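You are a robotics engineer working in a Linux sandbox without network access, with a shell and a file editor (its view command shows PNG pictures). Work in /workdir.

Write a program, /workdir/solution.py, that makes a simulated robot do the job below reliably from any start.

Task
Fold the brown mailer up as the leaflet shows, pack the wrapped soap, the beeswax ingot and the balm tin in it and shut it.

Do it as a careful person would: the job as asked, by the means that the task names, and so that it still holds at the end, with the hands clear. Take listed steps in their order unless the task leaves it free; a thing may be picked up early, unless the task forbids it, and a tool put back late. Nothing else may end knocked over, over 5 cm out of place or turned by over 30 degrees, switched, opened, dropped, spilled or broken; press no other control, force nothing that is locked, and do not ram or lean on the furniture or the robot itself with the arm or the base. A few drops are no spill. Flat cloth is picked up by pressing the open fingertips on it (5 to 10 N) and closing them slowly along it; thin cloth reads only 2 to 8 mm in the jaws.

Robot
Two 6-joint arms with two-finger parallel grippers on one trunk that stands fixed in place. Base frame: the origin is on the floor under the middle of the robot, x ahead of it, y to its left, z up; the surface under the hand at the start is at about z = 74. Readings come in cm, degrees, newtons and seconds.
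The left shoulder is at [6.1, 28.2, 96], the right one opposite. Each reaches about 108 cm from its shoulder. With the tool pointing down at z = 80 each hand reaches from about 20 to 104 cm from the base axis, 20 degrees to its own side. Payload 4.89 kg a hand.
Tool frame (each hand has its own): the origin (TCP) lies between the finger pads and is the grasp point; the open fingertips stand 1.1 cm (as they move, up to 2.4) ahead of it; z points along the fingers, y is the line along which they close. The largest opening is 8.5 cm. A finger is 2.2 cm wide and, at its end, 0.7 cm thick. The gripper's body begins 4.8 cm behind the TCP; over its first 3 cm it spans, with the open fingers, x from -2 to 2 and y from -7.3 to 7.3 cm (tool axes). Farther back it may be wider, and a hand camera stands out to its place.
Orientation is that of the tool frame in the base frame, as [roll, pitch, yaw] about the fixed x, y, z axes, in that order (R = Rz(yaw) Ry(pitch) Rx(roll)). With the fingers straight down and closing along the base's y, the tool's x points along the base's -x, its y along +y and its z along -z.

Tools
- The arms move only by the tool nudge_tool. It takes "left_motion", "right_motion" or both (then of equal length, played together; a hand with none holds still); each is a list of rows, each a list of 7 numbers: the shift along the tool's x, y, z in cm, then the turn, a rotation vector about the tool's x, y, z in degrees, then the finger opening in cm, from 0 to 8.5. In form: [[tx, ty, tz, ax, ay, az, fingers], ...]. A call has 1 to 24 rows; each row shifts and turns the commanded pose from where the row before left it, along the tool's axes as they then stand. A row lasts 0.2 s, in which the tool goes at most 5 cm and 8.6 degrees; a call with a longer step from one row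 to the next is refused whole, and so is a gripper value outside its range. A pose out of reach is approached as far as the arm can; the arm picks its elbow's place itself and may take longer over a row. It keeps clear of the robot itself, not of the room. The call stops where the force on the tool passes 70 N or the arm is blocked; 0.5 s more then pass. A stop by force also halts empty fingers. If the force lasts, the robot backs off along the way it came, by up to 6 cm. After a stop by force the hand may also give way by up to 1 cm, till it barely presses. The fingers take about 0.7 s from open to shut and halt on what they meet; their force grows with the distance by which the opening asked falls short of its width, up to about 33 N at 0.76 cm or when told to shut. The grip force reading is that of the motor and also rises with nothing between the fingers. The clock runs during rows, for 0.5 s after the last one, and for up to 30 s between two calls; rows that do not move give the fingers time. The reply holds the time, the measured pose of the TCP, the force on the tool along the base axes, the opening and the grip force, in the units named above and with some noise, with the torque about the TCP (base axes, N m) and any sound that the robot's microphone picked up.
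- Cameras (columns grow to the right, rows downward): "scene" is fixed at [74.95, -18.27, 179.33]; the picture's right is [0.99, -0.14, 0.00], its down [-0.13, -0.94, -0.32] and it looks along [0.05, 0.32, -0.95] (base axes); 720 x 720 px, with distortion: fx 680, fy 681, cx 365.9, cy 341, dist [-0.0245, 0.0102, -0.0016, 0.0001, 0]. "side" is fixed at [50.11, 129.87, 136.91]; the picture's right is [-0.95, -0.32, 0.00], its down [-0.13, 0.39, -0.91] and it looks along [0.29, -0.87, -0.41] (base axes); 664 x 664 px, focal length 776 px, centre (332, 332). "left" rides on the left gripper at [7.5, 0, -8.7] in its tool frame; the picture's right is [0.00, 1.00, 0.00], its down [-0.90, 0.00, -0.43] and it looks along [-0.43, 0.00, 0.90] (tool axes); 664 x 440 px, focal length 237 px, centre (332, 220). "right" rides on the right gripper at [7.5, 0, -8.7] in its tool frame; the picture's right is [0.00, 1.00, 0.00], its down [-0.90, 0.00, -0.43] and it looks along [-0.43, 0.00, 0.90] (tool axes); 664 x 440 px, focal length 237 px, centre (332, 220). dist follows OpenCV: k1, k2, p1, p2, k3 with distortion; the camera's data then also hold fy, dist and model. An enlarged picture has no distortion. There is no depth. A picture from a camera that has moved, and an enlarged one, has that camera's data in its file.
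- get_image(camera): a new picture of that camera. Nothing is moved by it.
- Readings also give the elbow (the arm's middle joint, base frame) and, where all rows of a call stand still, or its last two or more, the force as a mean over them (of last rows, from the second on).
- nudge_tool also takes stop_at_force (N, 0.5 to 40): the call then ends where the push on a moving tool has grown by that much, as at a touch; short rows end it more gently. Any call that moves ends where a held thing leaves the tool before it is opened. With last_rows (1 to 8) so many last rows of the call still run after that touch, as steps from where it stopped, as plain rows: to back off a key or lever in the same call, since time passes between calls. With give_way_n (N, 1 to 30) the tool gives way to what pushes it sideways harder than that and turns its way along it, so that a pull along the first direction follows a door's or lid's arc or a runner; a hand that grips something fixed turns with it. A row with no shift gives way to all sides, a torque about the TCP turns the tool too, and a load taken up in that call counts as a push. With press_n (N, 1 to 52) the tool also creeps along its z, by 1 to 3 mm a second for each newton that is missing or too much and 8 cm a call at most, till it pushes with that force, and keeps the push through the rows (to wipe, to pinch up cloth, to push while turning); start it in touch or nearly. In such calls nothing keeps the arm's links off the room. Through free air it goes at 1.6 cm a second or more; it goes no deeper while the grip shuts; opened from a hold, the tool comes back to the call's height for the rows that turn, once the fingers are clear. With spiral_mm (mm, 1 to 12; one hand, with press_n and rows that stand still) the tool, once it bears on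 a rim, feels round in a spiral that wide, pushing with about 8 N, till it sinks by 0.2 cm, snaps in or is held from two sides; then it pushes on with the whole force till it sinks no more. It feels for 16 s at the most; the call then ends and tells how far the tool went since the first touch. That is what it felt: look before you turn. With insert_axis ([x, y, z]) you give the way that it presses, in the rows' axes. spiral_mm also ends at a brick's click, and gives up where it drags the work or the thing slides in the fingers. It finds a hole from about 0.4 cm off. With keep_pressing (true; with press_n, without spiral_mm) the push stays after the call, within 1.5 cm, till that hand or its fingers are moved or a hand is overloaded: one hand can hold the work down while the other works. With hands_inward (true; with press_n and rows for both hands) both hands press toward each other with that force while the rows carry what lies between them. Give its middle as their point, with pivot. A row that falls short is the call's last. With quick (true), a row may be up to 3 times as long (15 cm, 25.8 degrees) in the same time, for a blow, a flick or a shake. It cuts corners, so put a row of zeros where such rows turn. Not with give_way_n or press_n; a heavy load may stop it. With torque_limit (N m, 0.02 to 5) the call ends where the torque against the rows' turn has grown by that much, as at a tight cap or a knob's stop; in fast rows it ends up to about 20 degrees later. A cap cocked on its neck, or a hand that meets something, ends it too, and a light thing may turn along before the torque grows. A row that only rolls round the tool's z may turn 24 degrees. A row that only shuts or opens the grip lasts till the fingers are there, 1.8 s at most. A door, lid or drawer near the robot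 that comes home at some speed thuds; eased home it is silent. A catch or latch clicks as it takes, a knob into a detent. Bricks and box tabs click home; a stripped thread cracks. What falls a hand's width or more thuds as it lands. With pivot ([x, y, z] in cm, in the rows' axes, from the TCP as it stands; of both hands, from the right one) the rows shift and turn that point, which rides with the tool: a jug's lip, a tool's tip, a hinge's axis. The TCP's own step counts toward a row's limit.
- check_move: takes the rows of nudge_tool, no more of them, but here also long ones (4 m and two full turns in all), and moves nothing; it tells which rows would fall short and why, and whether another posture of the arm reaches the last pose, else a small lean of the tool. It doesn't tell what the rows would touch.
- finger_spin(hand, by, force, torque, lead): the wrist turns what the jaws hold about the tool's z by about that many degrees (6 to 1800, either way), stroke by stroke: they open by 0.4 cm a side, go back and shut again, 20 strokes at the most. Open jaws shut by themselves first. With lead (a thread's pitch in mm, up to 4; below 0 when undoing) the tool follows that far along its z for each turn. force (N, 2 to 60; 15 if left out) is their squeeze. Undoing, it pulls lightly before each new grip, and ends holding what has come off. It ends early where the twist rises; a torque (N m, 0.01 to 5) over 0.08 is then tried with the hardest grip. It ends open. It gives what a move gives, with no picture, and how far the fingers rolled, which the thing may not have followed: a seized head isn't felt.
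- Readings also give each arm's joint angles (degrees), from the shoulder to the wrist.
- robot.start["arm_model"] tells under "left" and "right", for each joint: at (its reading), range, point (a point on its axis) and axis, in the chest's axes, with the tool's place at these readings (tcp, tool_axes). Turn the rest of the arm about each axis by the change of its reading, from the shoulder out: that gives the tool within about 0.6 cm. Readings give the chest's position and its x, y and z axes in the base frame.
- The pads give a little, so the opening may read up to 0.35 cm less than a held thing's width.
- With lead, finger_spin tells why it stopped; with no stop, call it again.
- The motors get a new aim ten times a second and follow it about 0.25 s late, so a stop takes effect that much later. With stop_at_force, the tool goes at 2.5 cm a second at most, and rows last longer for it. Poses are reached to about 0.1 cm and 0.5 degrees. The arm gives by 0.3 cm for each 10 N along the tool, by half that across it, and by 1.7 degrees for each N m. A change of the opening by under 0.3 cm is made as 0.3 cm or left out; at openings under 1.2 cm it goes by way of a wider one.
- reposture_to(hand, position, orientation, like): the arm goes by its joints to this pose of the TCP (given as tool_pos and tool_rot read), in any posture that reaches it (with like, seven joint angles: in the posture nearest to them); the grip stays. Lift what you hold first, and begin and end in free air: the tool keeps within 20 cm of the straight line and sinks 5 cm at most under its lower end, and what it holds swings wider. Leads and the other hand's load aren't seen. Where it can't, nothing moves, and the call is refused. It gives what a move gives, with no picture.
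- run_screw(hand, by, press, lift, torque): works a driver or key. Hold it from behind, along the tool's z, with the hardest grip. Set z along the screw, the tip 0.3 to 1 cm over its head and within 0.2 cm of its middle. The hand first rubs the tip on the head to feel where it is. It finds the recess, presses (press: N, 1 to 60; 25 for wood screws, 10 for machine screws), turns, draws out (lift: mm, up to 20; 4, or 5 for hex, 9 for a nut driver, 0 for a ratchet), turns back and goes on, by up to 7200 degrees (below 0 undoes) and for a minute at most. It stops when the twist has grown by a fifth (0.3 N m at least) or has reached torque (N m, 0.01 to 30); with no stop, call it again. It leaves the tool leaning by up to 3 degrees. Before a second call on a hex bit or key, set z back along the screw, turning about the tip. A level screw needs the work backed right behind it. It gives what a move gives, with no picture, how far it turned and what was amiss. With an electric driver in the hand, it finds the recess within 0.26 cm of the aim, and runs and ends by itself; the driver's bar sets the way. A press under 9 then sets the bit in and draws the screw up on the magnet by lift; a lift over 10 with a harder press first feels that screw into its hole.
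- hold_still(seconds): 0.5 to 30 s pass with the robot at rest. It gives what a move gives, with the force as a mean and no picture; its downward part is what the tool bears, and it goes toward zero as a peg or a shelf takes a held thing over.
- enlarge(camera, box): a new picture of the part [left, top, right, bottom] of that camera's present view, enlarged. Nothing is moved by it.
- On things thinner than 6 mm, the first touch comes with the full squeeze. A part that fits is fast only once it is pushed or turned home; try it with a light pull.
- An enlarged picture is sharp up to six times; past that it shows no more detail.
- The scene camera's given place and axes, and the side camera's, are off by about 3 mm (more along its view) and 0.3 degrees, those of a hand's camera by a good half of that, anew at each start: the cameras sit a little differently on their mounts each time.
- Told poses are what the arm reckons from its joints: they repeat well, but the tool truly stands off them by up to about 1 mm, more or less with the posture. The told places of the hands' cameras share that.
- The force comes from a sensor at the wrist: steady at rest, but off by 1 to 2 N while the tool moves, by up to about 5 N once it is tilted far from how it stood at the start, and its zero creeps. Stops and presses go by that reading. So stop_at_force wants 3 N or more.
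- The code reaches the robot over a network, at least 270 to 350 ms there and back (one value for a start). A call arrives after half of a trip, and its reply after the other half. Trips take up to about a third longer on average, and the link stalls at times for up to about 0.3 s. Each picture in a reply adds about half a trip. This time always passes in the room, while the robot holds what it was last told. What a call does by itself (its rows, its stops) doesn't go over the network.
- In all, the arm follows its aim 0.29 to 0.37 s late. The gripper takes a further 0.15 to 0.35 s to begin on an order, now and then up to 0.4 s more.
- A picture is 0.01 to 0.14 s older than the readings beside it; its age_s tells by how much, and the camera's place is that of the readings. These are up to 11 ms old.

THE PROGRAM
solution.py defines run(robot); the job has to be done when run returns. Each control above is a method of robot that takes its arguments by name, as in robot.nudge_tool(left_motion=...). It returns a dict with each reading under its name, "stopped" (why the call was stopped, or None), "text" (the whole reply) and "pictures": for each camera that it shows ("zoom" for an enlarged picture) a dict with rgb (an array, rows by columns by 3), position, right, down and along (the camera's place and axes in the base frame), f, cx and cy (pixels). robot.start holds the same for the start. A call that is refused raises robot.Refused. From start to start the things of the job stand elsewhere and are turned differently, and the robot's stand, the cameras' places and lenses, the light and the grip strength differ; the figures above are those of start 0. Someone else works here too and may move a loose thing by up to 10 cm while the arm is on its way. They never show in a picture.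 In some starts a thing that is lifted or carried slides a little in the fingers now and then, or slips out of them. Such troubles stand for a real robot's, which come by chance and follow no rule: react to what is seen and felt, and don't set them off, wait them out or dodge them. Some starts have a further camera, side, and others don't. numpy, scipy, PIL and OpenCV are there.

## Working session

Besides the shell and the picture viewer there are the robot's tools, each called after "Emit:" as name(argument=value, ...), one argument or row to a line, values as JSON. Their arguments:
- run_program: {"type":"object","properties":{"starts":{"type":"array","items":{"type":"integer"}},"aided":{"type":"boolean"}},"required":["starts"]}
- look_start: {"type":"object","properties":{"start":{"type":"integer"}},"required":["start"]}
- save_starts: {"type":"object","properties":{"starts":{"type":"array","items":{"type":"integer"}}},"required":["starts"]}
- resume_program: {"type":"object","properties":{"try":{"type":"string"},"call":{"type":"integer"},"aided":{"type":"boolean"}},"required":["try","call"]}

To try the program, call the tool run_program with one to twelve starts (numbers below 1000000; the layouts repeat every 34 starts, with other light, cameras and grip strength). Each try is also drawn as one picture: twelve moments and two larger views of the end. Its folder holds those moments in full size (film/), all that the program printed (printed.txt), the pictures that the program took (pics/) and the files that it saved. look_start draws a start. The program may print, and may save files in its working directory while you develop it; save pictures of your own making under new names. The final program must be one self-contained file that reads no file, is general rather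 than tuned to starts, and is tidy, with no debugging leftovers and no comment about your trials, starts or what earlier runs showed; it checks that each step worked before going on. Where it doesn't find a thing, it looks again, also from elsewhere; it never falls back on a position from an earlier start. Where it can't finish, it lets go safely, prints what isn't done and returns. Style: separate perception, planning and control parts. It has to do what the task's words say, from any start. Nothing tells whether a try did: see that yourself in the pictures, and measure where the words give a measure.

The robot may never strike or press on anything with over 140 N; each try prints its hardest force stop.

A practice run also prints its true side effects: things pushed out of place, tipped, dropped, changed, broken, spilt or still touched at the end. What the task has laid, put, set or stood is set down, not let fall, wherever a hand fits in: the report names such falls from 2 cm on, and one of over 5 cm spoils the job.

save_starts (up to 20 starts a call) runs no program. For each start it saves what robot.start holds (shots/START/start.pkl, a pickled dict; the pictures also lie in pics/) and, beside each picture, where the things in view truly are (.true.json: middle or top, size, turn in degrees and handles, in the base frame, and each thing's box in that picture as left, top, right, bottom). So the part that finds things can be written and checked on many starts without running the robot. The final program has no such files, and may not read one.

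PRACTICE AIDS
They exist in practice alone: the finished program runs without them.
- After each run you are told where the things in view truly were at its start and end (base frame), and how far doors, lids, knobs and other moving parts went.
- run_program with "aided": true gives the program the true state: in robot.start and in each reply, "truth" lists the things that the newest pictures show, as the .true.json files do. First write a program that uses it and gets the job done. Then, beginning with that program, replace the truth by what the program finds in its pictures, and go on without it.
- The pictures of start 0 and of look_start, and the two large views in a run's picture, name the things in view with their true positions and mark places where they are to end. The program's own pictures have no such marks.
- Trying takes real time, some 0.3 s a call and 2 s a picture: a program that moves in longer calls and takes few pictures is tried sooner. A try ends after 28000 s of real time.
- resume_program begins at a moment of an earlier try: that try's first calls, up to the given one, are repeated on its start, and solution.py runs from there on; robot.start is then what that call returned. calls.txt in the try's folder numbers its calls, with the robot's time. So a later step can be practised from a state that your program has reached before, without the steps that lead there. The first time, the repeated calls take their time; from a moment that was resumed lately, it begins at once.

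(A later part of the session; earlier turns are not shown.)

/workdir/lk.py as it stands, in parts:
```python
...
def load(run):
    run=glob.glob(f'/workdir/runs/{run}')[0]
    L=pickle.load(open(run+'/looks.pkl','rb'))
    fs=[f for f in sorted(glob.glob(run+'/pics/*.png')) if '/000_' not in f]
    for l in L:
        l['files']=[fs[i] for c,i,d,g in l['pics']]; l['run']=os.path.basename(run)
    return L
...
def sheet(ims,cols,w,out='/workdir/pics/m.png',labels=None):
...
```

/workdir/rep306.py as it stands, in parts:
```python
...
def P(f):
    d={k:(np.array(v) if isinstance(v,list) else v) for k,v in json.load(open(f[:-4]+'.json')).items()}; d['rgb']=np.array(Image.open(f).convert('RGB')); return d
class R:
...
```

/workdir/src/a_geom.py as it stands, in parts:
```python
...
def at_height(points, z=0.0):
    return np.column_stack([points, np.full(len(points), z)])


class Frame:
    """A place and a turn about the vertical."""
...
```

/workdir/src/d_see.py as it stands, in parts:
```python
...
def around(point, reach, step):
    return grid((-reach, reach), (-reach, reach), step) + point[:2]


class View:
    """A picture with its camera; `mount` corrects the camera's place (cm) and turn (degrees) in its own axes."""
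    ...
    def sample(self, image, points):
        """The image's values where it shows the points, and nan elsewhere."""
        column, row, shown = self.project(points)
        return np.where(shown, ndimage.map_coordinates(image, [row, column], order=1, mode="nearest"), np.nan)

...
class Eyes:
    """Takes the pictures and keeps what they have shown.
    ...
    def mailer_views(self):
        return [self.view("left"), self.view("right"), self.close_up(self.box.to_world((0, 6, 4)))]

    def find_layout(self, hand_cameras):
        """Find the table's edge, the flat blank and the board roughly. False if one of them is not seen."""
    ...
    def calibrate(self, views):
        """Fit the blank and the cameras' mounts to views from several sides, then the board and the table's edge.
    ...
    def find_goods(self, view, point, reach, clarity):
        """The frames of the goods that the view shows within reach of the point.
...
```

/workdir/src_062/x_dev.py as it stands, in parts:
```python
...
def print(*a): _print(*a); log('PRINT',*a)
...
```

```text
truly, at the end (base frame, cm): brown mailer middle [69.4, 22.1, 74.1], turned -91.0 degrees; wrapped soap middle [69.9, 27.7, 75.2], turned -180.0 degrees; brown mailer inside top [69.8, 22.1, 74.3], turned -91.0 degrees; beeswax ingot middle [69.6, 15.4, 75.1], turned -3.0 degrees; balm tin middle [71.1, 21.1, 75.1], turned -67.0 degrees; brown mailer right wall top middle [69.3, 12.0, 80.9], turned to 91.2 degrees (shut 90.0, open 0.0); brown mailer left wall top middle [69.6, 32.1, 80.9], turned to 92.3 degrees (shut 90.0, open 0.0); brown mailer left front ear middle [66.0, 32.1, 77.5], turned to 89.6 degrees (shut 90.0, open 0.0); brown mailer right front ear middle [65.7, 12.1, 77.5], turned to 89.6 degrees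 (shut 90.0, open 0.0); brown mailer right outer wall middle [69.3, 11.7, 77.6], turned to 89.6 degrees (shut 90.0, open 0.0); brown mailer left outer wall middle [69.6, 32.4, 77.6], turned to 89.6 degrees (shut 90.0, open 0.0); brown mailer right inner wall middle [69.3, 12.4, 77.6], turned to 88.2 degrees (shut 90.0, open 0.0); order board middle [74.5, -10.6, 74.4], turned -67.0 degrees; brown mailer right lid wing middle [69.3, 12.8, 78.2], turned to 89.1 degrees (shut 90.0, open 0.0); brown mailer left inner wall middle [69.6, 31.7, 77.6], turned to 87.1 degrees (shut 90.0, open 0.0); brown mailer left lid wing middle [69.6, 31.3, 78.2], turned to 89.1 degrees (shut 90.0, open 0.0)
truly, parts that move: brown mailer left front ear turns from 90 (shut) to 0 (open) degrees: -0 at the start, -6.1 to 157.2 on the way, 89.6 at the end; brown mailer left outer wall turns from 90 (shut) to 0 (open) degrees: 0 at the start, 0 to 90.4 on the way, 89.6 at the end; brown mailer front wall turns from 90 (shut) to 0 (open) degrees: 0 at the start, -2.3 to 137.9 on the way, 89.3 at the end; brown mailer left wall top turns from 90 (shut) to 0 (open) degrees: 0 at the start, 0 to 98.9 on the way, 92.3 at the end; brown mailer left inner wall turns from 90 (shut) to 0 (open) degrees: 0 at the start, 0 to 109.3 on the way, 87.1 at the end; brown mailer left back ear turns from 90 (shut) to 0 (open) degrees: 0 at the start, -1.1 to 152.2 on the way, 89.6 at the end; brown mailer right front ear turns from 90 (shut) to 0 (open) degrees: -0 at the start, -6.1 to 145.5 on the way, 89.6 at the end; brown mailer back wall turns from 90 (shut) to 0 (open) degrees: -0 at the start, -1.7 to 139.3 on the way, 91 at the end
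The mailer is folded, packed and shut.

start 318: the program ran to its end; ended at 909 s after 371 calls; force stops 0; side effects: none; picture: runs/066_start318/film.png
truly, at the start (base frame, cm): brown mailer middle [81.0, 28.4, 74.1], turned -167.0 degrees; wrapped soap middle [83.0, -17.8, 75.8], turned -119.0 degrees; brown mailer inside top [81.1, 28.0, 74.3], turned -167.0 degrees; beeswax ingot middle [75.8, -13.8, 75.7], turned -119.0 degrees; balm tin middle [68.7, -9.8, 75.7], turned -119.0 degrees; brown mailer right front ear middle [66.3, 35.0, 74.1], turned to -0.0 degrees (shut 90.0, open 0.0); brown mailer right outer wall middle [67.6, 25.4, 74.1], turned to 0.0 degrees (shut 90.0, open 0.0); brown mailer right wall top middle [63.9, 24.5, 74.1], turned to 0.0 degrees (shut 90.0, open 0.0); brown mailer right inner wall middle [60.3, 23.7, 74.1], turned to 0.0 degrees (shut 90.0, open 0.0); brown mailer front wall middle [78.8, 37.9, 74.1], turned to 0.0 degrees (shut 90.0, open 0.0); brown mailer right back ear middle [70.6, 16.1, 74.1], turned to 0.0 degrees (shut 90.0, open 0.0); brown mailer back wall middle [83.1, 18.8, 74.1], turned to -0.0 degrees (shut 90.0, open 0.0); order board middle [75.8, -13.8, 74.4], turned -119.0 degrees; brown mailer right lid wing middle [73.8, 6.8, 74.1], turned to 0.0 degrees (shut 90.0, open 0.0); brown mailer left front ear middle [91.4, 40.7, 74.1], turned to -0.0 degrees (shut 90.0, open 0.0); brown mailer left outer wall middle [94.4, 31.5, 74.1], turned to 0.0 degrees (shut 90.0, open 0.0)
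truly, at the end (base frame, cm): brown mailer middle [69.4, 24.6, 74.1], turned -89.0 degrees; wrapped soap middle [69.6, 30.4, 75.2], turned -177.0 degrees; brown mailer inside top [69.8, 24.6, 74.3], turned -89.0 degrees; beeswax ingot middle [69.5, 18.2, 75.1], turned 169.0 degrees; balm tin middle [71.1, 23.8, 75.1], turned -118.0 degrees; brown mailer left wall top middle [69.3, 34.7, 80.9], turned to 92.0 degrees (shut 90.0, open 0.0); brown mailer left front ear middle [65.7, 34.6, 77.5], turned to 89.6 degrees (shut 90.0, open 0.0); brown mailer right wall top middle [69.5, 14.6, 81.0], turned to 87.6 degrees (shut 90.0, open 0.0); brown mailer right front ear middle [65.9, 14.6, 77.5], turned to 89.6 degrees (shut 90.0, open 0.0); brown mailer left outer wall middle [69.3, 35.0, 77.6], turned to 89.6 degrees (shut 90.0, open 0.0); brown mailer left inner wall middle [69.3, 34.3, 77.6], turned to 87.4 degrees (shut 90.0, open 0.0); brown mailer left lid wing middle [69.3, 33.8, 78.2], turned to 89.8 degrees (shut 90.0, open 0.0); brown mailer right outer wall middle [69.5, 14.3, 77.6], turned to 89.6 degrees (shut 90.0, open 0.0); brown mailer right inner wall middle [69.5, 15.0, 77.6], turned to 91.8 degrees (shut 90.0, open 0.0); brown mailer right lid wing middle [69.5, 15.4, 78.2], turned to 89.1 degrees (shut 90.0, open 0.0); brown mailer left back ear middle [72.7, 34.7, 77.4], turned to 89.6 degrees (shut 90.0, open 0.0)
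truly, parts that move: brown mailer right front ear turns from 90 (shut) to 0 (open) degrees: -0 at the start, -8.2 to 144.6 on the way, 89.6 at the end; brown mailer right outer wall turns from 90 (shut) to 0 (open) degrees: 0 at the start, 0 to 94.5 on the way, 89.6 at the end; brown mailer right wall top turns from 90 (shut) to 0 (open) degrees: 0 at the start, -0.7 to 92.1 on the way, 87.6 at the end; brown mailer right inner wall turns from 90 (shut) to 0 (open) degrees: 0 at the start, 0 to 111.7 on the way, 91.8 at the end; brown mailer front wall turns from 90 (shut) to 0 (open) degrees: 0 at the start, -2.2 to 138.9 on the way, 89.3 at the end; brown mailer right back ear turns from 90 (shut) to 0 (open) degrees: 0 at the start, -6.9 to 141.7 on the way, 89.6 at the end; brown mailer back wall turns from 90 (shut) to 0 (open) degrees: -0 at the start, -1.3 to 139.3 on the way, 91 at the end; brown mailer right lid wing turns from 90 (shut) to 0 (open) degrees: 0 at the start, -1.1 to 149.6 on the way, 89.1 at the end
Setback: the wrapped soap is no longer where it was seen
Setback: the wrapped soap is no longer where it was seen
The mailer is folded, packed and shut.

start 319: the program ran to its end; ended at 802 s after 347 calls; force stops 0; side effects: none; picture: runs/066_start319/film.png
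truly, at the start (base frame, cm): brown mailer middle [74.6, 22.6, 74.1], turned -96.0 degrees; wrapped soap middle [86.0, -2.4, 75.8], turned -14.0 degrees; brown mailer inside top [75.0, 22.6, 74.3], turned -96.0 degrees; beeswax ingot middle [83.9, -10.3, 75.7], turned -14.0 degrees; balm tin middle [81.9, -18.3, 75.7], turned -14.0 degrees; brown mailer front wall middle [64.9, 23.7, 74.1], turned to 0.0 degrees (shut 90.0, open 0.0); brown mailer left front ear middle [66.4, 36.4, 74.1], turned to -0.0 degrees (shut 90.0, open 0.0); brown mailer right front ear middle [63.7, 10.8, 74.1], turned to -0.0 degrees (shut 90.0, open 0.0); brown mailer left outer wall middle [76.1, 36.3, 74.1], turned to 0.0 degrees (shut 90.0, open 0.0); brown mailer left wall top middle [76.5, 40.0, 74.1], turned to 0.0 degrees (shut 90.0, open 0.0); brown mailer right outer wall middle [73.2, 8.9, 74.1], turned to 0.0 degrees (shut 90.0, open 0.0); brown mailer left inner wall middle [76.9, 43.7, 74.1], turned to 0.0 degrees (shut 90.0, open 0.0); brown mailer back wall middle [84.4, 21.6, 74.1], turned to -0.0 degrees (shut 90.0, open 0.0); brown mailer right wall top middle [72.8, 5.2, 74.1], turned to 0.0 degrees (shut 90.0, open 0.0); brown mailer left back ear middle [85.6, 34.4, 74.1], turned to 0.0 degrees (shut 90.0, open 0.0); brown mailer right inner wall middle [72.4, 1.6, 74.1], turned to 0.0 degrees (shut 90.0, open 0.0)
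truly, at the end (base frame, cm): brown mailer middle [69.4, 22.2, 74.1], turned -91.0 degrees; wrapped soap middle [69.7, 28.0, 75.2], turned 0.0 degrees; brown mailer inside top [69.8, 22.2, 74.3], turned -91.0 degrees; beeswax ingot middle [69.4, 15.6, 75.1], turned -8.0 degrees; balm tin middle [70.8, 21.4, 75.1], turned -14.0 degrees; brown mailer left wall top middle [69.5, 32.2, 80.9], turned to 91.8 degrees (shut 90.0, open 0.0); brown mailer left front ear middle [65.9, 32.2, 77.5], turned to 89.6 degrees (shut 90.0, open 0.0); brown mailer right wall top middle [69.3, 12.2, 81.0], turned to 88.9 degrees (shut 90.0, open 0.0); brown mailer right front ear middle [65.7, 12.2, 77.5], turned to 89.6 degrees (shut 90.0, open 0.0); brown mailer left outer wall middle [69.5, 32.5, 77.6], turned to 89.6 degrees (shut 90.0, open 0.0); brown mailer right outer wall middle [69.3, 11.8, 77.6], turned to 89.6 degrees (shut 90.0, open 0.0); brown mailer left inner wall middle [69.5, 31.8, 77.6], turned to 87.6 degrees (shut 90.0, open 0.0); brown mailer left lid wing middle [69.5, 31.4, 78.2], turned to 89.1 degrees (shut 90.0, open 0.0); brown mailer right inner wall middle [69.3, 12.6, 77.6], turned to 90.5 degrees (shut 90.0, open 0.0); brown mailer right lid wing middle [69.4, 13.0, 78.2], turned to 89.1 degrees (shut 90.0, open 0.0); brown mailer left back ear middle [72.9, 32.2, 77.4], turned to 89.6 degrees (shut 90.0, open 0.0)
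truly, parts that move: brown mailer front wall turns from 90 (shut) to 0 (open) degrees: 0 at the start, -1.8 to 138.2 on the way, 89.3 at the end; brown mailer left front ear turns from 90 (shut) to 0 (open) degrees: -0 at the start, -6.7 to 156.4 on the way, 89.6 at the end; brown mailer right front ear turns from 90 (shut) to 0 (open) degrees: -0 at the start, -6.7 to 142.4 on the way, 89.6 at the end; brown mailer left outer wall turns from 90 (shut) to 0 (open) degrees: 0 at the start, 0 to 90.4 on the way, 89.6 at the end; brown mailer left wall top turns from 90 (shut) to 0 (open) degrees: 0 at the start, 0 to 99.3 on the way, 91.8 at the end; brown mailer right outer wall turns from 90 (shut) to 0 (open) degrees: 0 at the start, 0 to 95 on the way, 89.6 at the end; brown mailer left inner wall turns from 90 (shut) to 0 (open) degrees: 0 at the start, 0 to 109.6 on the way, 87.6 at the end; brown mailer back wall turns from 90 (shut) to 0 (open) degrees: -0 at the start, -1.2 to 139.2 on the way, 91 at the end
The mailer is folded, packed and shut.

start 320: the program ran to its end; ended at 848 s after 347 calls; force stops 0; side effects: none; picture: runs/066_start320/film.png
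truly, at the start (base frame, cm): brown mailer middle [78.0, 20.7, 74.1], turned -68.0 degrees; wrapped soap middle [73.8, -24.7, 75.8], turned 174.0 degrees; brown mailer inside top [78.4, 20.9, 74.3], turned -68.0 degrees; beeswax ingot middle [74.6, -16.5, 75.7], turned 174.0 degrees; balm tin middle [75.4, -8.3, 75.7], turned 174.0 degrees; brown mailer left front ear middle [64.2, 29.0, 74.1], turned to -0.0 degrees (shut 90.0, open 0.0); brown mailer left outer wall middle [72.8, 33.5, 74.1], turned to 0.0 degrees (shut 90.0, open 0.0); brown mailer left wall top middle [71.4, 36.9, 74.1], turned to 0.0 degrees (shut 90.0, open 0.0); brown mailer left inner wall middle [70.0, 40.3, 74.1], turned to 0.0 degrees (shut 90.0, open 0.0); brown mailer front wall middle [68.9, 17.1, 74.1], turned to 0.0 degrees (shut 90.0, open 0.0); brown mailer left back ear middle [82.1, 36.3, 74.1], turned to 0.0 degrees (shut 90.0, open 0.0); brown mailer back wall middle [87.1, 24.5, 74.1], turned to 0.0 degrees (shut 90.0, open 0.0); brown mailer right front ear middle [73.9, 5.2, 74.1], turned to -0.0 degrees (shut 90.0, open 0.0); brown mailer left lid wing middle [91.6, 39.0, 74.1], turned to 0.0 degrees (shut 90.0, open 0.0); brown mailer right outer wall middle [83.2, 8.0, 74.1], turned to 0.0 degrees (shut 90.0, open 0.0); order board middle [74.6, -16.5, 74.4], turned 174.0 degrees
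truly, at the end (base frame, cm): brown mailer middle [69.4, 22.2, 74.1], turned -91.0 degrees; wrapped soap middle [69.7, 28.1, 75.2], turned -180.0 degrees; brown mailer inside top [69.8, 22.2, 74.3], turned -91.0 degrees; beeswax ingot middle [69.7, 15.6, 75.1], turned 178.0 degrees; balm tin middle [70.9, 21.4, 75.1], turned 174.0 degrees; brown mailer left wall top middle [69.6, 32.3, 80.9], turned to 91.5 degrees (shut 90.0, open 0.0); brown mailer right wall top middle [69.3, 12.2, 81.0], turned to 89.6 degrees (shut 90.0, open 0.0); brown mailer left front ear middle [66.0, 32.3, 77.5], turned to 89.6 degrees (shut 90.0, open 0.0); brown mailer right front ear middle [65.7, 12.3, 77.5], turned to 89.6 degrees (shut 90.0, open 0.0); brown mailer left outer wall middle [69.6, 32.6, 77.6], turned to 89.6 degrees (shut 90.0, open 0.0); brown mailer right outer wall middle [69.3, 11.9, 77.6], turned to 89.6 degrees (shut 90.0, open 0.0); brown mailer left inner wall middle [69.5, 31.9, 77.6], turned to 87.9 degrees (shut 90.0, open 0.0); brown mailer left lid wing middle [69.6, 31.5, 78.2], turned to 89.1 degrees (shut 90.0, open 0.0); brown mailer right inner wall middle [69.3, 12.6, 77.6], turned to 89.8 degrees (shut 90.0, open 0.0); brown mailer right lid wing middle [69.3, 13.0, 78.2], turned to 89.1 degrees (shut 90.0, open 0.0); brown mailer right back ear middle [72.7, 12.2, 77.4], turned to 89.6 degrees (shut 90.0, open 0.0)
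truly, parts that move: brown mailer left front ear turns from 90 (shut) to 0 (open) degrees: -0 at the start, -6.8 to 155.5 on the way, 89.6 at the end; brown mailer left outer wall turns from 90 (shut) to 0 (open) degrees: 0 at the start, 0 to 90.4 on the way, 89.6 at the end; brown mailer left wall top turns from 90 (shut) to 0 (open) degrees: 0 at the start, 0 to 99.4 on the way, 91.5 at the end; brown mailer left inner wall turns from 90 (shut) to 0 (open) degrees: 0 at the start, 0 to 107.4 on the way, 87.9 at the end; brown mailer front wall turns from 90 (shut) to 0 (open) degrees: 0 at the start, -1.7 to 138.2 on the way, 89.3 at the end; brown mailer left back ear turns from 90 (shut) to 0 (open) degrees: 0 at the start, -1.2 to 152.9 on the way, 89.6 at the end; brown mailer back wall turns from 90 (shut) to 0 (open) degrees: 0 at the start, -0.8 to 138.4 on the way, 91 at the end; brown mailer right front ear turns from 90 (shut) to 0 (open) degrees: -0 at the start, -6.8 to 144.1 on the way, 89.6 at the end
The mailer is folded, packed and shut.

start 321: the program ran to its end; ended at 845 s after 370 calls; force stops 0; side effects: none; picture: runs/066_start321/film.png
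truly, at the start (base frame, cm): brown mailer middle [71.7, 27.5, 74.1], turned -73.0 degrees; wrapped soap middle [75.4, -19.5, 75.8], turned -161.0 degrees; brown mailer inside top [72.1, 27.6, 74.3], turned -73.0 degrees; beeswax ingot middle [72.6, -11.8, 75.7], turned -161.0 degrees; balm tin middle [69.9, -4.0, 75.7], turned -161.0 degrees; brown mailer left front ear middle [58.8, 37.0, 74.1], turned to -0.0 degrees (shut 90.0, open 0.0); brown mailer front wall middle [62.4, 24.7, 74.1], turned to 0.0 degrees (shut 90.0, open 0.0); brown mailer left outer wall middle [67.8, 40.6, 74.1], turned to 0.0 degrees (shut 90.0, open 0.0); brown mailer left wall top middle [66.7, 44.2, 74.1], turned to 0.0 degrees (shut 90.0, open 0.0); order board middle [72.6, -11.8, 74.4], turned -161.0 degrees; brown mailer left inner wall middle [65.7, 47.8, 74.1], turned to 0.0 degrees (shut 90.0, open 0.0); brown mailer right front ear middle [66.2, 12.4, 74.1], turned to -0.0 degrees (shut 90.0, open 0.0); brown mailer left back ear middle [77.3, 42.6, 74.1], turned to 0.0 degrees (shut 90.0, open 0.0); brown mailer back wall middle [81.1, 30.3, 74.1], turned to -0.0 degrees (shut 90.0, open 0.0); brown mailer right outer wall middle [75.7, 14.3, 74.1], turned to 0.0 degrees (shut 90.0, open 0.0); brown mailer right wall top middle [76.8, 10.7, 74.1], turned to 0.0 degrees (shut 90.0, open 0.0)
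truly, at the end (base frame, cm): brown mailer middle [69.6, 24.3, 74.1], turned -90.0 degrees; wrapped soap middle [70.0, 30.0, 75.2], turned -179.0 degrees; brown mailer inside top [70.0, 24.3, 74.3], turned -90.0 degrees; beeswax ingot middle [70.1, 17.8, 75.1], turned 179.0 degrees; balm tin middle [71.1, 23.5, 75.1], turned -160.0 degrees; brown mailer left wall top middle [69.5, 34.3, 80.9], turned to 92.5 degrees (shut 90.0, open 0.0); brown mailer left front ear middle [65.9, 34.2, 77.5], turned to 89.6 degrees (shut 90.0, open 0.0); brown mailer right wall top middle [69.6, 14.2, 81.0], turned to 87.9 degrees (shut 90.0, open 0.0); brown mailer right front ear middle [66.1, 14.2, 77.5], turned to 89.6 degrees (shut 90.0, open 0.0); brown mailer left outer wall middle [69.5, 34.6, 77.6], turned to 89.6 degrees (shut 90.0, open 0.0); brown mailer right outer wall middle [69.6, 13.9, 77.6], turned to 89.6 degrees (shut 90.0, open 0.0); brown mailer left inner wall middle [69.5, 33.9, 77.6], turned to 86.9 degrees (shut 90.0, open 0.0); brown mailer left lid wing middle [69.6, 33.5, 78.2], turned to 89.6 degrees (shut 90.0, open 0.0); brown mailer right inner wall middle [69.6, 14.6, 77.6], turned to 91.5 degrees (shut 90.0, open 0.0); order board middle [72.6, -11.8, 74.4], turned -161.0 degrees; brown mailer right lid wing middle [69.7, 15.0, 78.2], turned to 89.2 degrees (shut 90.0, open 0.0)
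truly, parts that move: brown mailer left front ear turns from 90 (shut) to 0 (open) degrees: -0 at the start, -8.6 to 156.4 on the way, 89.6 at the end; brown mailer front wall turns from 90 (shut) to 0 (open) degrees: 0 at the start, -2 to 139.1 on the way, 89.3 at the end; brown mailer left outer wall turns from 90 (shut) to 0 (open) degrees: 0 at the start, 0 to 90.4 on the way, 89.6 at the end; brown mailer left wall top turns from 90 (shut) to 0 (open) degrees: 0 at the start, 0 to 98.8 on the way, 92.5 at the end; brown mailer left inner wall turns from 90 (shut) to 0 (open) degrees: 0 at the start, 0 to 109.1 on the way, 86.9 at the end; brown mailer right front ear turns from 90 (shut) to 0 (open) degrees: -0 at the start, -8.6 to 144.7 on the way, 89.6 at the end; brown mailer left back ear turns from 90 (shut) to 0 (open) degrees: 0 at the start, -1.2 to 156.2 on the way, 89.6 at the end; brown mailer back wall turns from 90 (shut) to 0 (open) degrees: -0 at the start, -1.2 to 139.4 on the way, 91 at the end
Setback: the wrapped soap is no longer where it was seen
The mailer is folded, packed and shut.

start 322: the program ran to its end; ended at 828 s after 359 calls; force stops 0; side effects: none; picture: runs/066_start322/film.png
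truly, at the start (base frame, cm): brown mailer middle [71.0, 32.1, 74.1], turned -101.0 degrees; wrapped soap middle [94.6, -7.0, 75.8], turned -52.0 degrees; brown mailer inside top [71.4, 32.0, 74.3], turned -101.0 degrees; beeswax ingot middle [88.1, -12.0, 75.7], turned -52.0 degrees; balm tin middle [81.6, -17.0, 75.7], turned -52.0 degrees; order board middle [88.1, -12.0, 74.4], turned -52.0 degrees; brown mailer front wall middle [61.4, 34.0, 74.1], turned to 0.0 degrees (shut 90.0, open 0.0); brown mailer right front ear middle [59.0, 21.3, 74.1], turned to -0.0 degrees (shut 90.0, open 0.0); brown mailer left front ear middle [64.0, 46.6, 74.1], turned to -0.0 degrees (shut 90.0, open 0.0); brown mailer right outer wall middle [68.4, 18.6, 74.1], turned to 0.0 degrees (shut 90.0, open 0.0); brown mailer right wall top middle [67.6, 14.9, 74.1], turned to 0.0 degrees (shut 90.0, open 0.0); brown mailer right inner wall middle [66.9, 11.3, 74.1], turned to 0.0 degrees (shut 90.0, open 0.0); brown mailer left outer wall middle [73.6, 45.6, 74.1], turned to 0.0 degrees (shut 90.0, open 0.0); brown mailer back wall middle [80.6, 30.2, 74.1], turned to -0.0 degrees (shut 90.0, open 0.0); brown mailer right back ear middle [78.0, 17.6, 74.1], turned to 0.0 degrees (shut 90.0, open 0.0); brown mailer left wall top middle [74.4, 49.3, 74.1], turned to 0.0 degrees (shut 90.0, open 0.0)
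truly, at the end (base frame, cm): brown mailer middle [69.6, 21.9, 74.1], turned -91.0 degrees; wrapped soap middle [70.0, 27.5, 75.2], turned 0.0 degrees; brown mailer inside top [70.0, 21.9, 74.3], turned -91.0 degrees; beeswax ingot middle [69.8, 15.4, 75.1], turned -3.0 degrees; balm tin middle [71.3, 21.0, 75.1], turned -53.0 degrees; brown mailer right wall top middle [69.5, 11.9, 80.9], turned to 91.4 degrees (shut 90.0, open 0.0); brown mailer right front ear middle [65.9, 12.0, 77.5], turned to 89.6 degrees (shut 90.0, open 0.0); brown mailer left wall top middle [69.8, 31.9, 80.9], turned to 91.9 degrees (shut 90.0, open 0.0); brown mailer left front ear middle [66.2, 32.0, 77.5], turned to 89.6 degrees (shut 90.0, open 0.0); brown mailer right outer wall middle [69.5, 11.6, 77.6], turned to 89.6 degrees (shut 90.0, open 0.0); brown mailer left outer wall middle [69.8, 32.3, 77.6], turned to 89.6 degrees (shut 90.0, open 0.0); brown mailer right inner wall middle [69.5, 12.3, 77.6], turned to 88.0 degrees (shut 90.0, open 0.0); brown mailer right lid wing middle [69.5, 12.7, 78.2], turned to 89.1 degrees (shut 90.0, open 0.0); brown mailer left inner wall middle [69.8, 31.6, 77.6], turned to 87.4 degrees (shut 90.0, open 0.0); brown mailer left lid wing middle [69.8, 31.1, 78.2], turned to 89.5 degrees (shut 90.0, open 0.0); brown mailer right back ear middle [72.9, 11.9, 77.4], turned to 89.6 degrees (shut 90.0, open 0.0)
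truly, parts that move: brown mailer front wall turns from 90 (shut) to 0 (open) degrees: 0 at the start, -1.7 to 138.6 on the way, 89.3 at the end; brown mailer right front ear turns from 90 (shut) to 0 (open) degrees: -0 at the start, -7.4 to 145.3 on the way, 89.6 at the end; brown mailer left front ear turns from 90 (shut) to 0 (open) degrees: -0 at the start, -7.4 to 156 on the way, 89.6 at the end; brown mailer right outer wall turns from 90 (shut) to 0 (open) degrees: 0 at the start, 0 to 94.9 on the way, 89.6 at the end; brown mailer right wall top turns from 90 (shut) to 0 (open) degrees: 0 at the start, -0.7 to 98.5 on the way, 91.4 at the end; brown mailer right inner wall turns from 90 (shut) to 0 (open) degrees: 0 at the start, 0 to 109.6 on the way, 88 at the end; brown mailer left outer wall turns from 90 (shut) to 0 (open) degrees: 0 at the start, 0 to 90.4 on the way, 89.6 at the end; brown mailer back wall turns from 90 (shut) to 0 (open) degrees: -0 at the start, -0.8 to 139.2 on the way, 90.9 at the end
The mailer is folded, packed and shut.

start 323: the program ran to its end; ended at 838 s after 348 calls; force stops 0; side effects: none; picture: runs/066_start323/film.png
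truly, at the start (base frame, cm): brown mailer middle [72.5, 20.2, 74.1], turned -73.0 degrees; wrapped soap middle [77.5, -19.4, 75.8], turned 81.0 degrees; brown mailer inside top [72.9, 20.4, 74.3], turned -73.0 degrees; beeswax ingot middle [85.6, -20.8, 75.7], turned 81.0 degrees; balm tin middle [93.7, -22.1, 75.7], turned 81.0 degrees; brown mailer left outer wall middle [68.6, 33.4, 74.1], turned to 0.0 degrees (shut 90.0, open 0.0); brown mailer left wall top middle [67.5, 37.0, 74.1], turned to 0.0 degrees (shut 90.0, open 0.0); brown mailer left back ear middle [78.1, 35.3, 74.1], turned to 0.0 degrees (shut 90.0, open 0.0); brown mailer left inner wall middle [66.5, 40.5, 74.1], turned to 0.0 degrees (shut 90.0, open 0.0); brown mailer left front ear middle [59.6, 29.8, 74.1], turned to -0.0 degrees (shut 90.0, open 0.0); brown mailer back wall middle [81.9, 23.0, 74.1], turned to -0.0 degrees (shut 90.0, open 0.0); brown mailer front wall middle [63.2, 17.4, 74.1], turned to 0.0 degrees (shut 90.0, open 0.0); brown mailer left lid wing middle [87.9, 37.1, 74.1], turned to 0.0 degrees (shut 90.0, open 0.0); order board middle [85.6, -20.8, 74.4], turned 81.0 degrees; brown mailer lid middle [91.2, 25.8, 74.1], turned to -0.0 degrees (shut 90.0, open 0.0); brown mailer right inner wall middle [78.6, 0.0, 74.1], turned to 0.0 degrees (shut 90.0, open 0.0)
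truly, at the end (base frame, cm): brown mailer middle [69.6, 22.2, 74.1], turned -92.0 degrees; wrapped soap middle [70.1, 28.2, 75.2], turned 0.0 degrees; brown mailer inside top [70.0, 22.2, 74.3], turned -92.0 degrees; beeswax ingot middle [69.6, 15.8, 75.1], turned -6.0 degrees; balm tin middle [71.0, 21.5, 75.1], turned 80.0 degrees; brown mailer left wall top middle [69.9, 32.3, 80.9], turned to 92.4 degrees (shut 90.0, open 0.0); brown mailer left front ear middle [66.3, 32.3, 77.5], turned to 89.6 degrees (shut 90.0, open 0.0); brown mailer right wall top middle [69.4, 12.2, 81.0], turned to 88.2 degrees (shut 90.0, open 0.0); brown mailer right front ear middle [65.8, 12.3, 77.5], turned to 89.6 degrees (shut 90.0, open 0.0); brown mailer left outer wall middle [69.9, 32.6, 77.6], turned to 89.6 degrees (shut 90.0, open 0.0); brown mailer right outer wall middle [69.3, 11.9, 77.6], turned to 89.6 degrees (shut 90.0, open 0.0); brown mailer left inner wall middle [69.9, 31.9, 77.6], turned to 86.9 degrees (shut 90.0, open 0.0); brown mailer left lid wing middle [69.9, 31.4, 78.2], turned to 89.8 degrees (shut 90.0, open 0.0); brown mailer right inner wall middle [69.4, 12.6, 77.6], turned to 91.2 degrees (shut 90.0, open 0.0); brown mailer right lid wing middle [69.4, 13.0, 78.2], turned to 89.2 degrees (shut 90.0, open 0.0); brown mailer right back ear middle [72.8, 12.1, 77.4], turned to 89.6 degrees (shut 90.0, open 0.0)
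truly, parts that move: brown mailer left outer wall turns from 90 (shut) to 0 (open) degrees: 0 at the start, 0 to 90.4 on the way, 89.6 at the end; brown mailer left wall top turns from 90 (shut) to 0 (open) degrees: 0 at the start, 0 to 99.2 on the way, 92.4 at the end; brown mailer left back ear turns from 90 (shut) to 0 (open) degrees: 0 at the start, -1.2 to 152.2 on the way, 89.6 at the end; brown mailer left inner wall turns from 90 (shut) to 0 (open) degrees: 0 at the start, 0 to 109.3 on the way, 86.9 at the end; brown mailer left front ear turns from 90 (shut) to 0 (open) degrees: -0 at the start, -8.4 to 158.5 on the way, 89.6 at the end; brown mailer back wall turns from 90 (shut) to 0 (open) degrees: -0 at the start, -0.9 to 139.1 on the way, 90.9 at the end; brown mailer front wall turns from 90 (shut) to 0 (open) degrees: 0 at the start, -1.6 to 139 on the way, 89.3 at the end; brown mailer left lid wing turns from 90 (shut) to 0 (open) degrees: 0 at the start, -0.1 to 151.3 on the way, 89.8 at the end
The mailer is folded, packed and shut.
```

```bash
cd /workdir; cmp solution.py runs/066_start323/solution.py && echo "solution.py is the validated file"; python3 - <<'E'
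import glob,json,os,difflib,numpy as np,cv2
from PIL import Image
from lk import sheet
mid={312:22.4,313:22.2,314:22.5,315:22.4,316:24.6,317:22.1,318:24.6,319:22.2,320:22.2,321:24.3,322:21.9,323:22.2}
tiles=[]
for s,y in mid.items():
    row=[]
    for cam in ('left','right'):
        f=sorted(glob.glob(f'runs/066_start{s}/pics/*_{cam}.png'))[-1]
        j=json.load(open(f[:-4]+'.json')); d=np.array([69.5,y,77.5])-j['position']
        c=j['cx']+j['f']*(d@j['right'])/(d@j['along']); r=j['cy']+j['f']*(d@j['down'])/(d@j['along'])
        t=cv2.resize(cv2.getRectSubPix(cv2.imread(f),(190,190),(float(c),float(r))),(240,240),interpolation=cv2.INTER_CUBIC)
        t=np.ascontiguousarray(np.rot90(np.clip(255*(t/255.)**0.7,0,255).astype(np.uint8),1 if cam=='right' else -1))
        cv2.putText(t,f'{s} {cam}',(4,16),0,0.5,(0,255,255),1); row.append(t)
    tiles.append(np.hstack(row))
cv2.imwrite('pics/end066.png',np.vstack([np.hstack(tiles[i:i+3]) for i in range(0,12,3)]))
def L(s): return [l.split() for l in open(f'runs/066_start{s}/calls.txt') if l.strip()]
ref=[l[3] for l in L(314)]
for s in (316,317,318,321,322):
    a=L(s); b=[l[3] for l in a]
    print(s,[(a[min(j1,len(a)-1)][0],j2-j1-(i2-i1)) for op,i1,i2,j1,j2 in difflib.SequenceMatcher(None,ref,b,autojunk=False).get_opcodes() if op!='equal' and abs((j2-j1)-(i2-i1))>2])
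sel=[]
for s in (318,321):
    fs=sorted(glob.glob(f'runs/066_start{s}/pics/*.png'))
    lone=[f for i,f in enumerate(fs) if f.endswith('right.png') and not fs[i-1].endswith('left.png') and '/000_' not in f]
    sel+=lone[:8]
sheet([np.array(Image.open(f).convert('RGB')) for f in sel],4,380,labels=[f.split('start')[1].replace('/pics','')[:-4] for f in sel])
E
```

```text
solution.py is the validated file
316 [('10', 17)]
317 [('10', 16)]
318 [('210', 24)]
321 [('215', 24)]
322 [('19', 12)]
```

View /workdir/pics/end066.png

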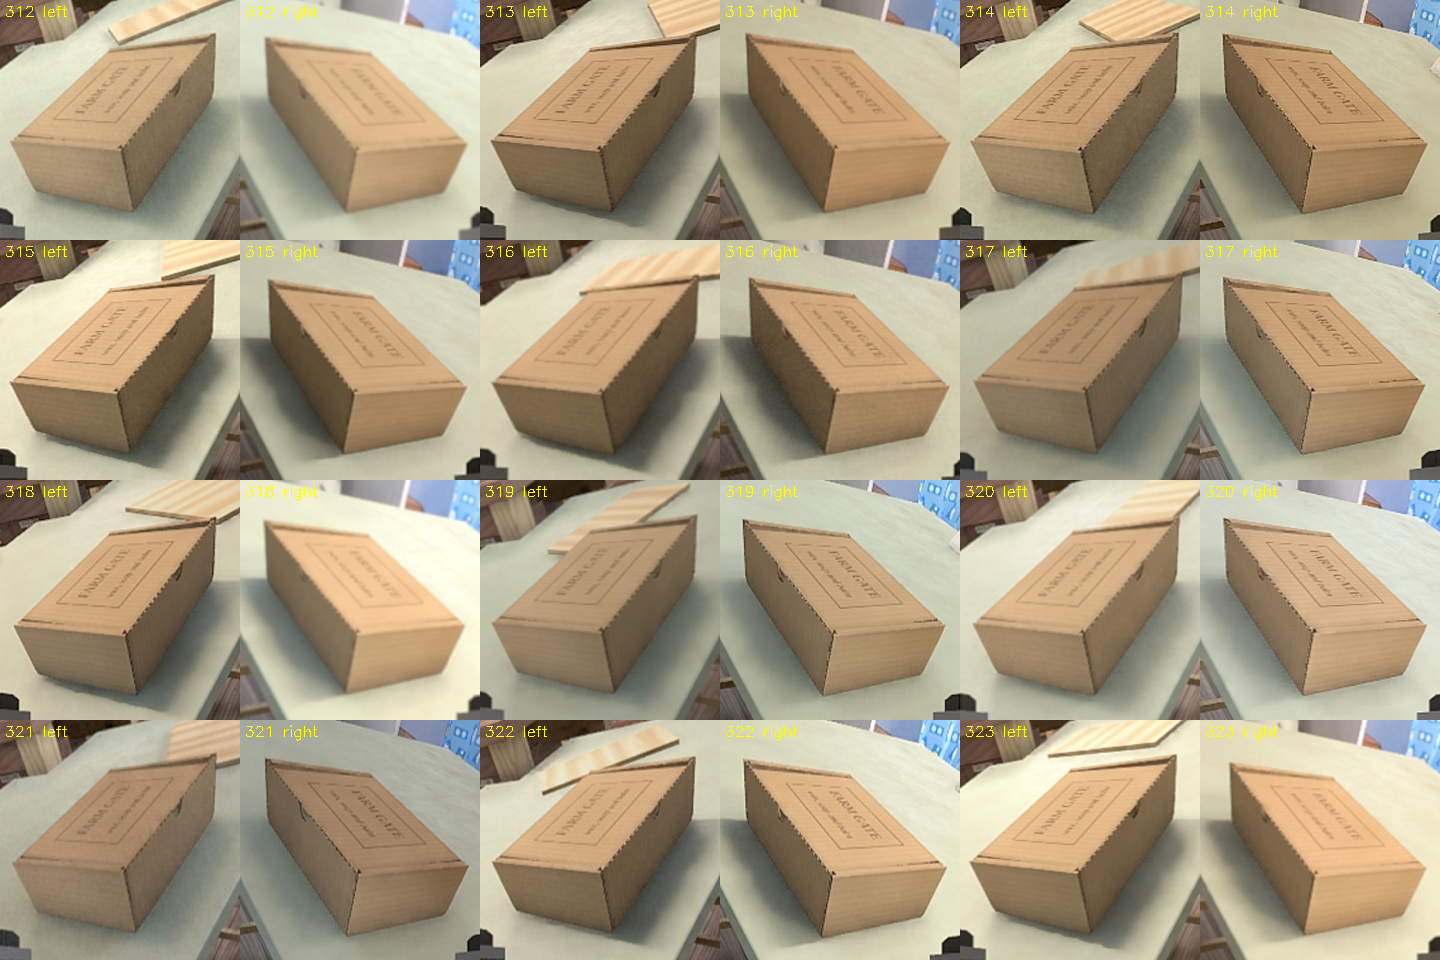

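View /workdir/pics/m.png

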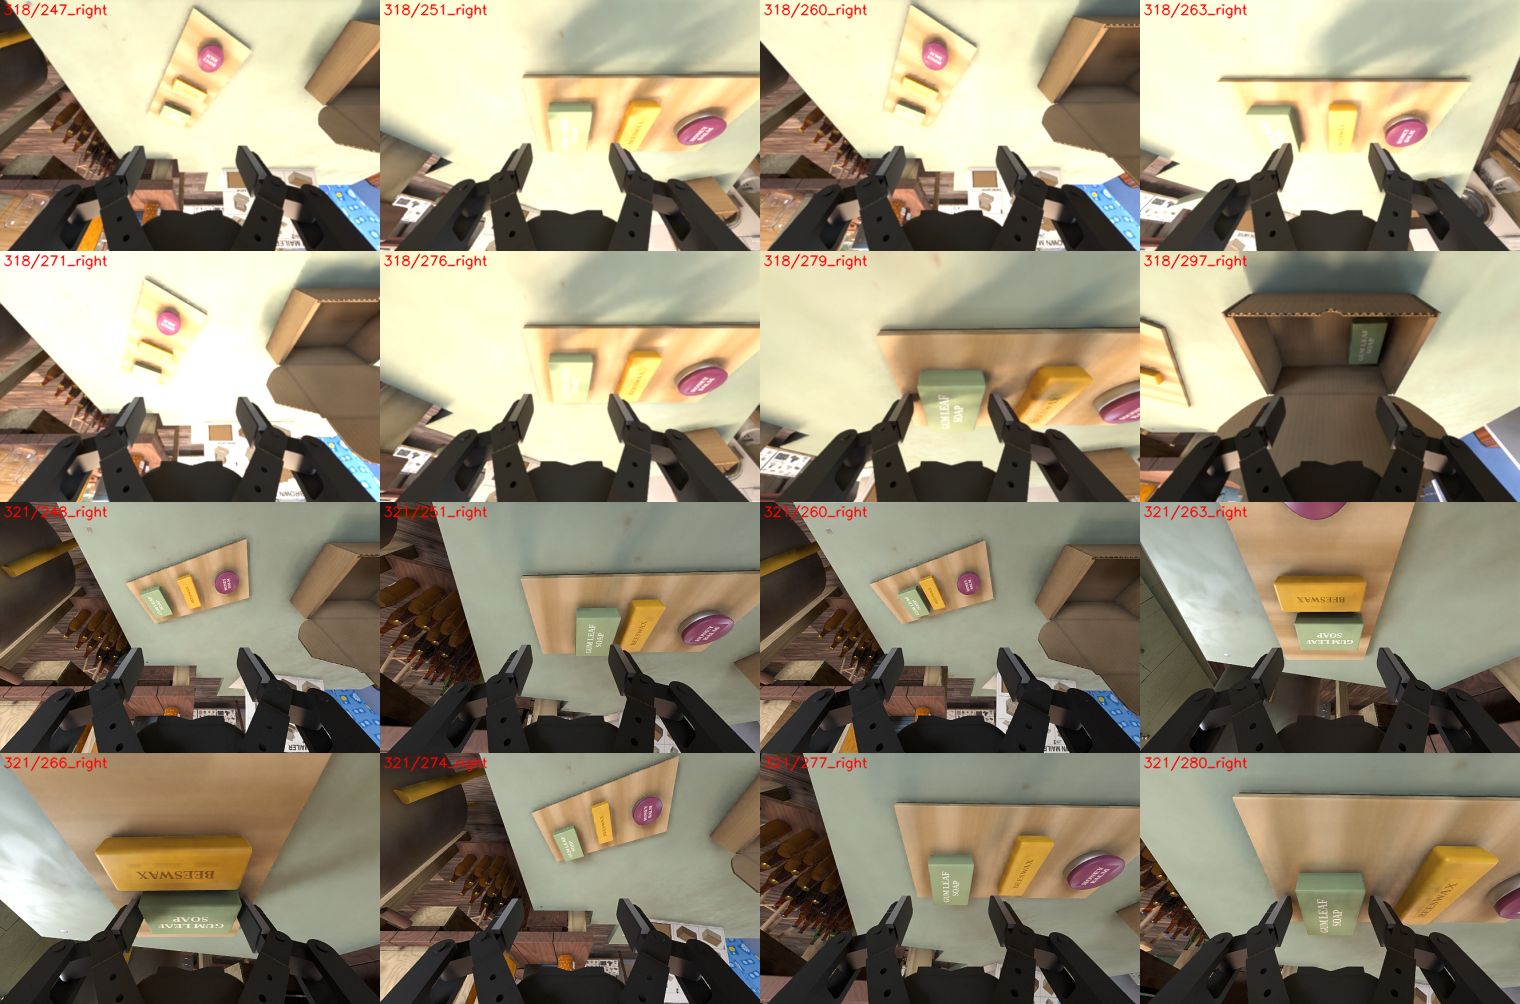

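```bash
cd /workdir; cat > rep318.py <<'E'
import glob,numpy as np
from rep306 import S,R,P
run='runs/066_start318'
r=R(run); e=S.Eyes(r); e.find_layout(()); e.table=73.96; e.calibrate(e.mailer_views()+e.mailer_views()); e.box=S.Frame(69.4,24.6,73.96,-89)
true={S.SOAP:(83,-17.8),S.INGOT:(75.8,-13.8),S.TIN:(68.7,-9.8)}
if __name__=='__main__':
    se,sh=S.search,S.share; T=[]
    def search(b,*a):
        x=se(b,*a); g=min(true,key=lambda g:np.linalg.norm(x[0][:2]-true[g])); T.append(f"{b.args[1].name.split()[1]}@{g.name.split()[1] if np.linalg.norm(x[0][:2]-true[g])<2.5 else '-'}:{x[1]:.2f}"); return x
    def share(s): x=sh(s); T.append(f'={x:.2f}'); return x
    S.search,S.share=search,share
    for n,pt,reach,cl in ((247,e.board.origin,20,.4),(251,(83,-17.8,74),9,.5),(260,(76,-6.6,74),20,.4),(263,(75.8,-13.8,74),9,.5),(271,(72.6,-4.6,74),20,.4),(272,(72.6,-4.6,74),20,.4),(276,(83,-17.8,74),9,.5)):
        f=glob.glob(f'{run}/pics/{n}_*.png')[0]; cam='right' if 'right' in f else 'scene'; T.clear()
        v=S.View(cam,P(f),e.mounts[cam]); clip=np.nanmean(v.sample((v.picture['rgb'][...,1]>=250).astype(float),S.at_height(S.around(np.array(true[S.SOAP]),5,1),75)))
        g=e.find_goods(v,np.array(pt,float),reach,cl)
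        print(n,cam,f'clip {clip:.2f}',' '.join(T),{k.name.split()[1]:round(float(np.linalg.norm(x.origin[:2]-true[k])),1) for k,x in g.items()})
E
python3 rep318.py; python3 - <<'E'
import pickle,glob,numpy as np,os
from PIL import Image
out=[]
for d in sorted(glob.glob('/workdir/runs/057*')+glob.glob('/workdir/runs/06[1236]*')):
    fs=sorted(glob.glob(d+'/pics/*.png'))
    lone=[f for i,f in enumerate(fs) if f.endswith('right.png') and not fs[i-1].endswith('left.png') and '/000_' not in f]
    out.append((round(max((np.array(Image.open(f))[20:260,180:480,1]>=250).mean() for f in lone),2),d[-3:]))
print([(float(a),b) for a,b in sorted(out)[::-1][:12]],len(out))
E
```

```text
247 right clip 0.48 soap@-:0.64 ingot@ingot:0.52 tin@tin:1.00 =1.00 soap@-:0.64 ingot@ingot:0.52 =0.30 ingot@-:0.33 {'tin': 0.2}
251 right clip 0.48 soap@ingot:0.78 ingot@ingot:0.83 tin@-:0.38 =0.60 soap@soap:0.65 tin@-:0.21 =0.47 tin@-:0.12 {'ingot': 0.3}
260 right clip 0.53 soap@ingot:0.79 ingot@ingot:0.59 tin@tin:1.00 =1.00 soap@ingot:0.79 ingot@ingot:0.59 =0.42 ingot@-:0.44 {'tin': 0.2, 'soap': 6.9}
263 right clip 0.56 soap@ingot:0.86 ingot@ingot:0.94 tin@tin:1.00 =1.00 soap@ingot:0.86 ingot@ingot:0.94 =0.74 soap@-:0.59 =0.20 {'tin': 0.2, 'ingot': 0.4}
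271 right clip 0.76 soap@-:0.77 ingot@-:0.72 tin@tin:1.00 =1.00 soap@-:0.68 ingot@-:0.59 =0.47 ingot@-:0.59 =0.10 {'tin': 0.1, 'soap': 15.4}
272 scene clip 0.00 soap@soap:0.99 ingot@ingot:1.00 tin@tin:1.00 =0.98 soap@soap:0.99 tin@tin:1.00 =0.90 soap@soap:0.99 =0.90 {'ingot': 0.2, 'tin': 0.2, 'soap': 0.2}
276 right clip 0.45 soap@ingot:0.79 ingot@ingot:0.91 tin@-:0.38 =0.61 soap@soap:0.65 tin@-:0.23 =0.53 tin@-:0.12 {'ingot': 0.3, 'soap': 0.3}
[(0.89, '249'), (0.87, '318'), (0.28, '218'), (0.12, '233'), (0.09, '303'), (0.03, '320'), (0.03, '302'), (0.02, '323'), (0.02, '306'), (0.02, '215'), (0.02, '207'), (0.01, '322')] 60
```

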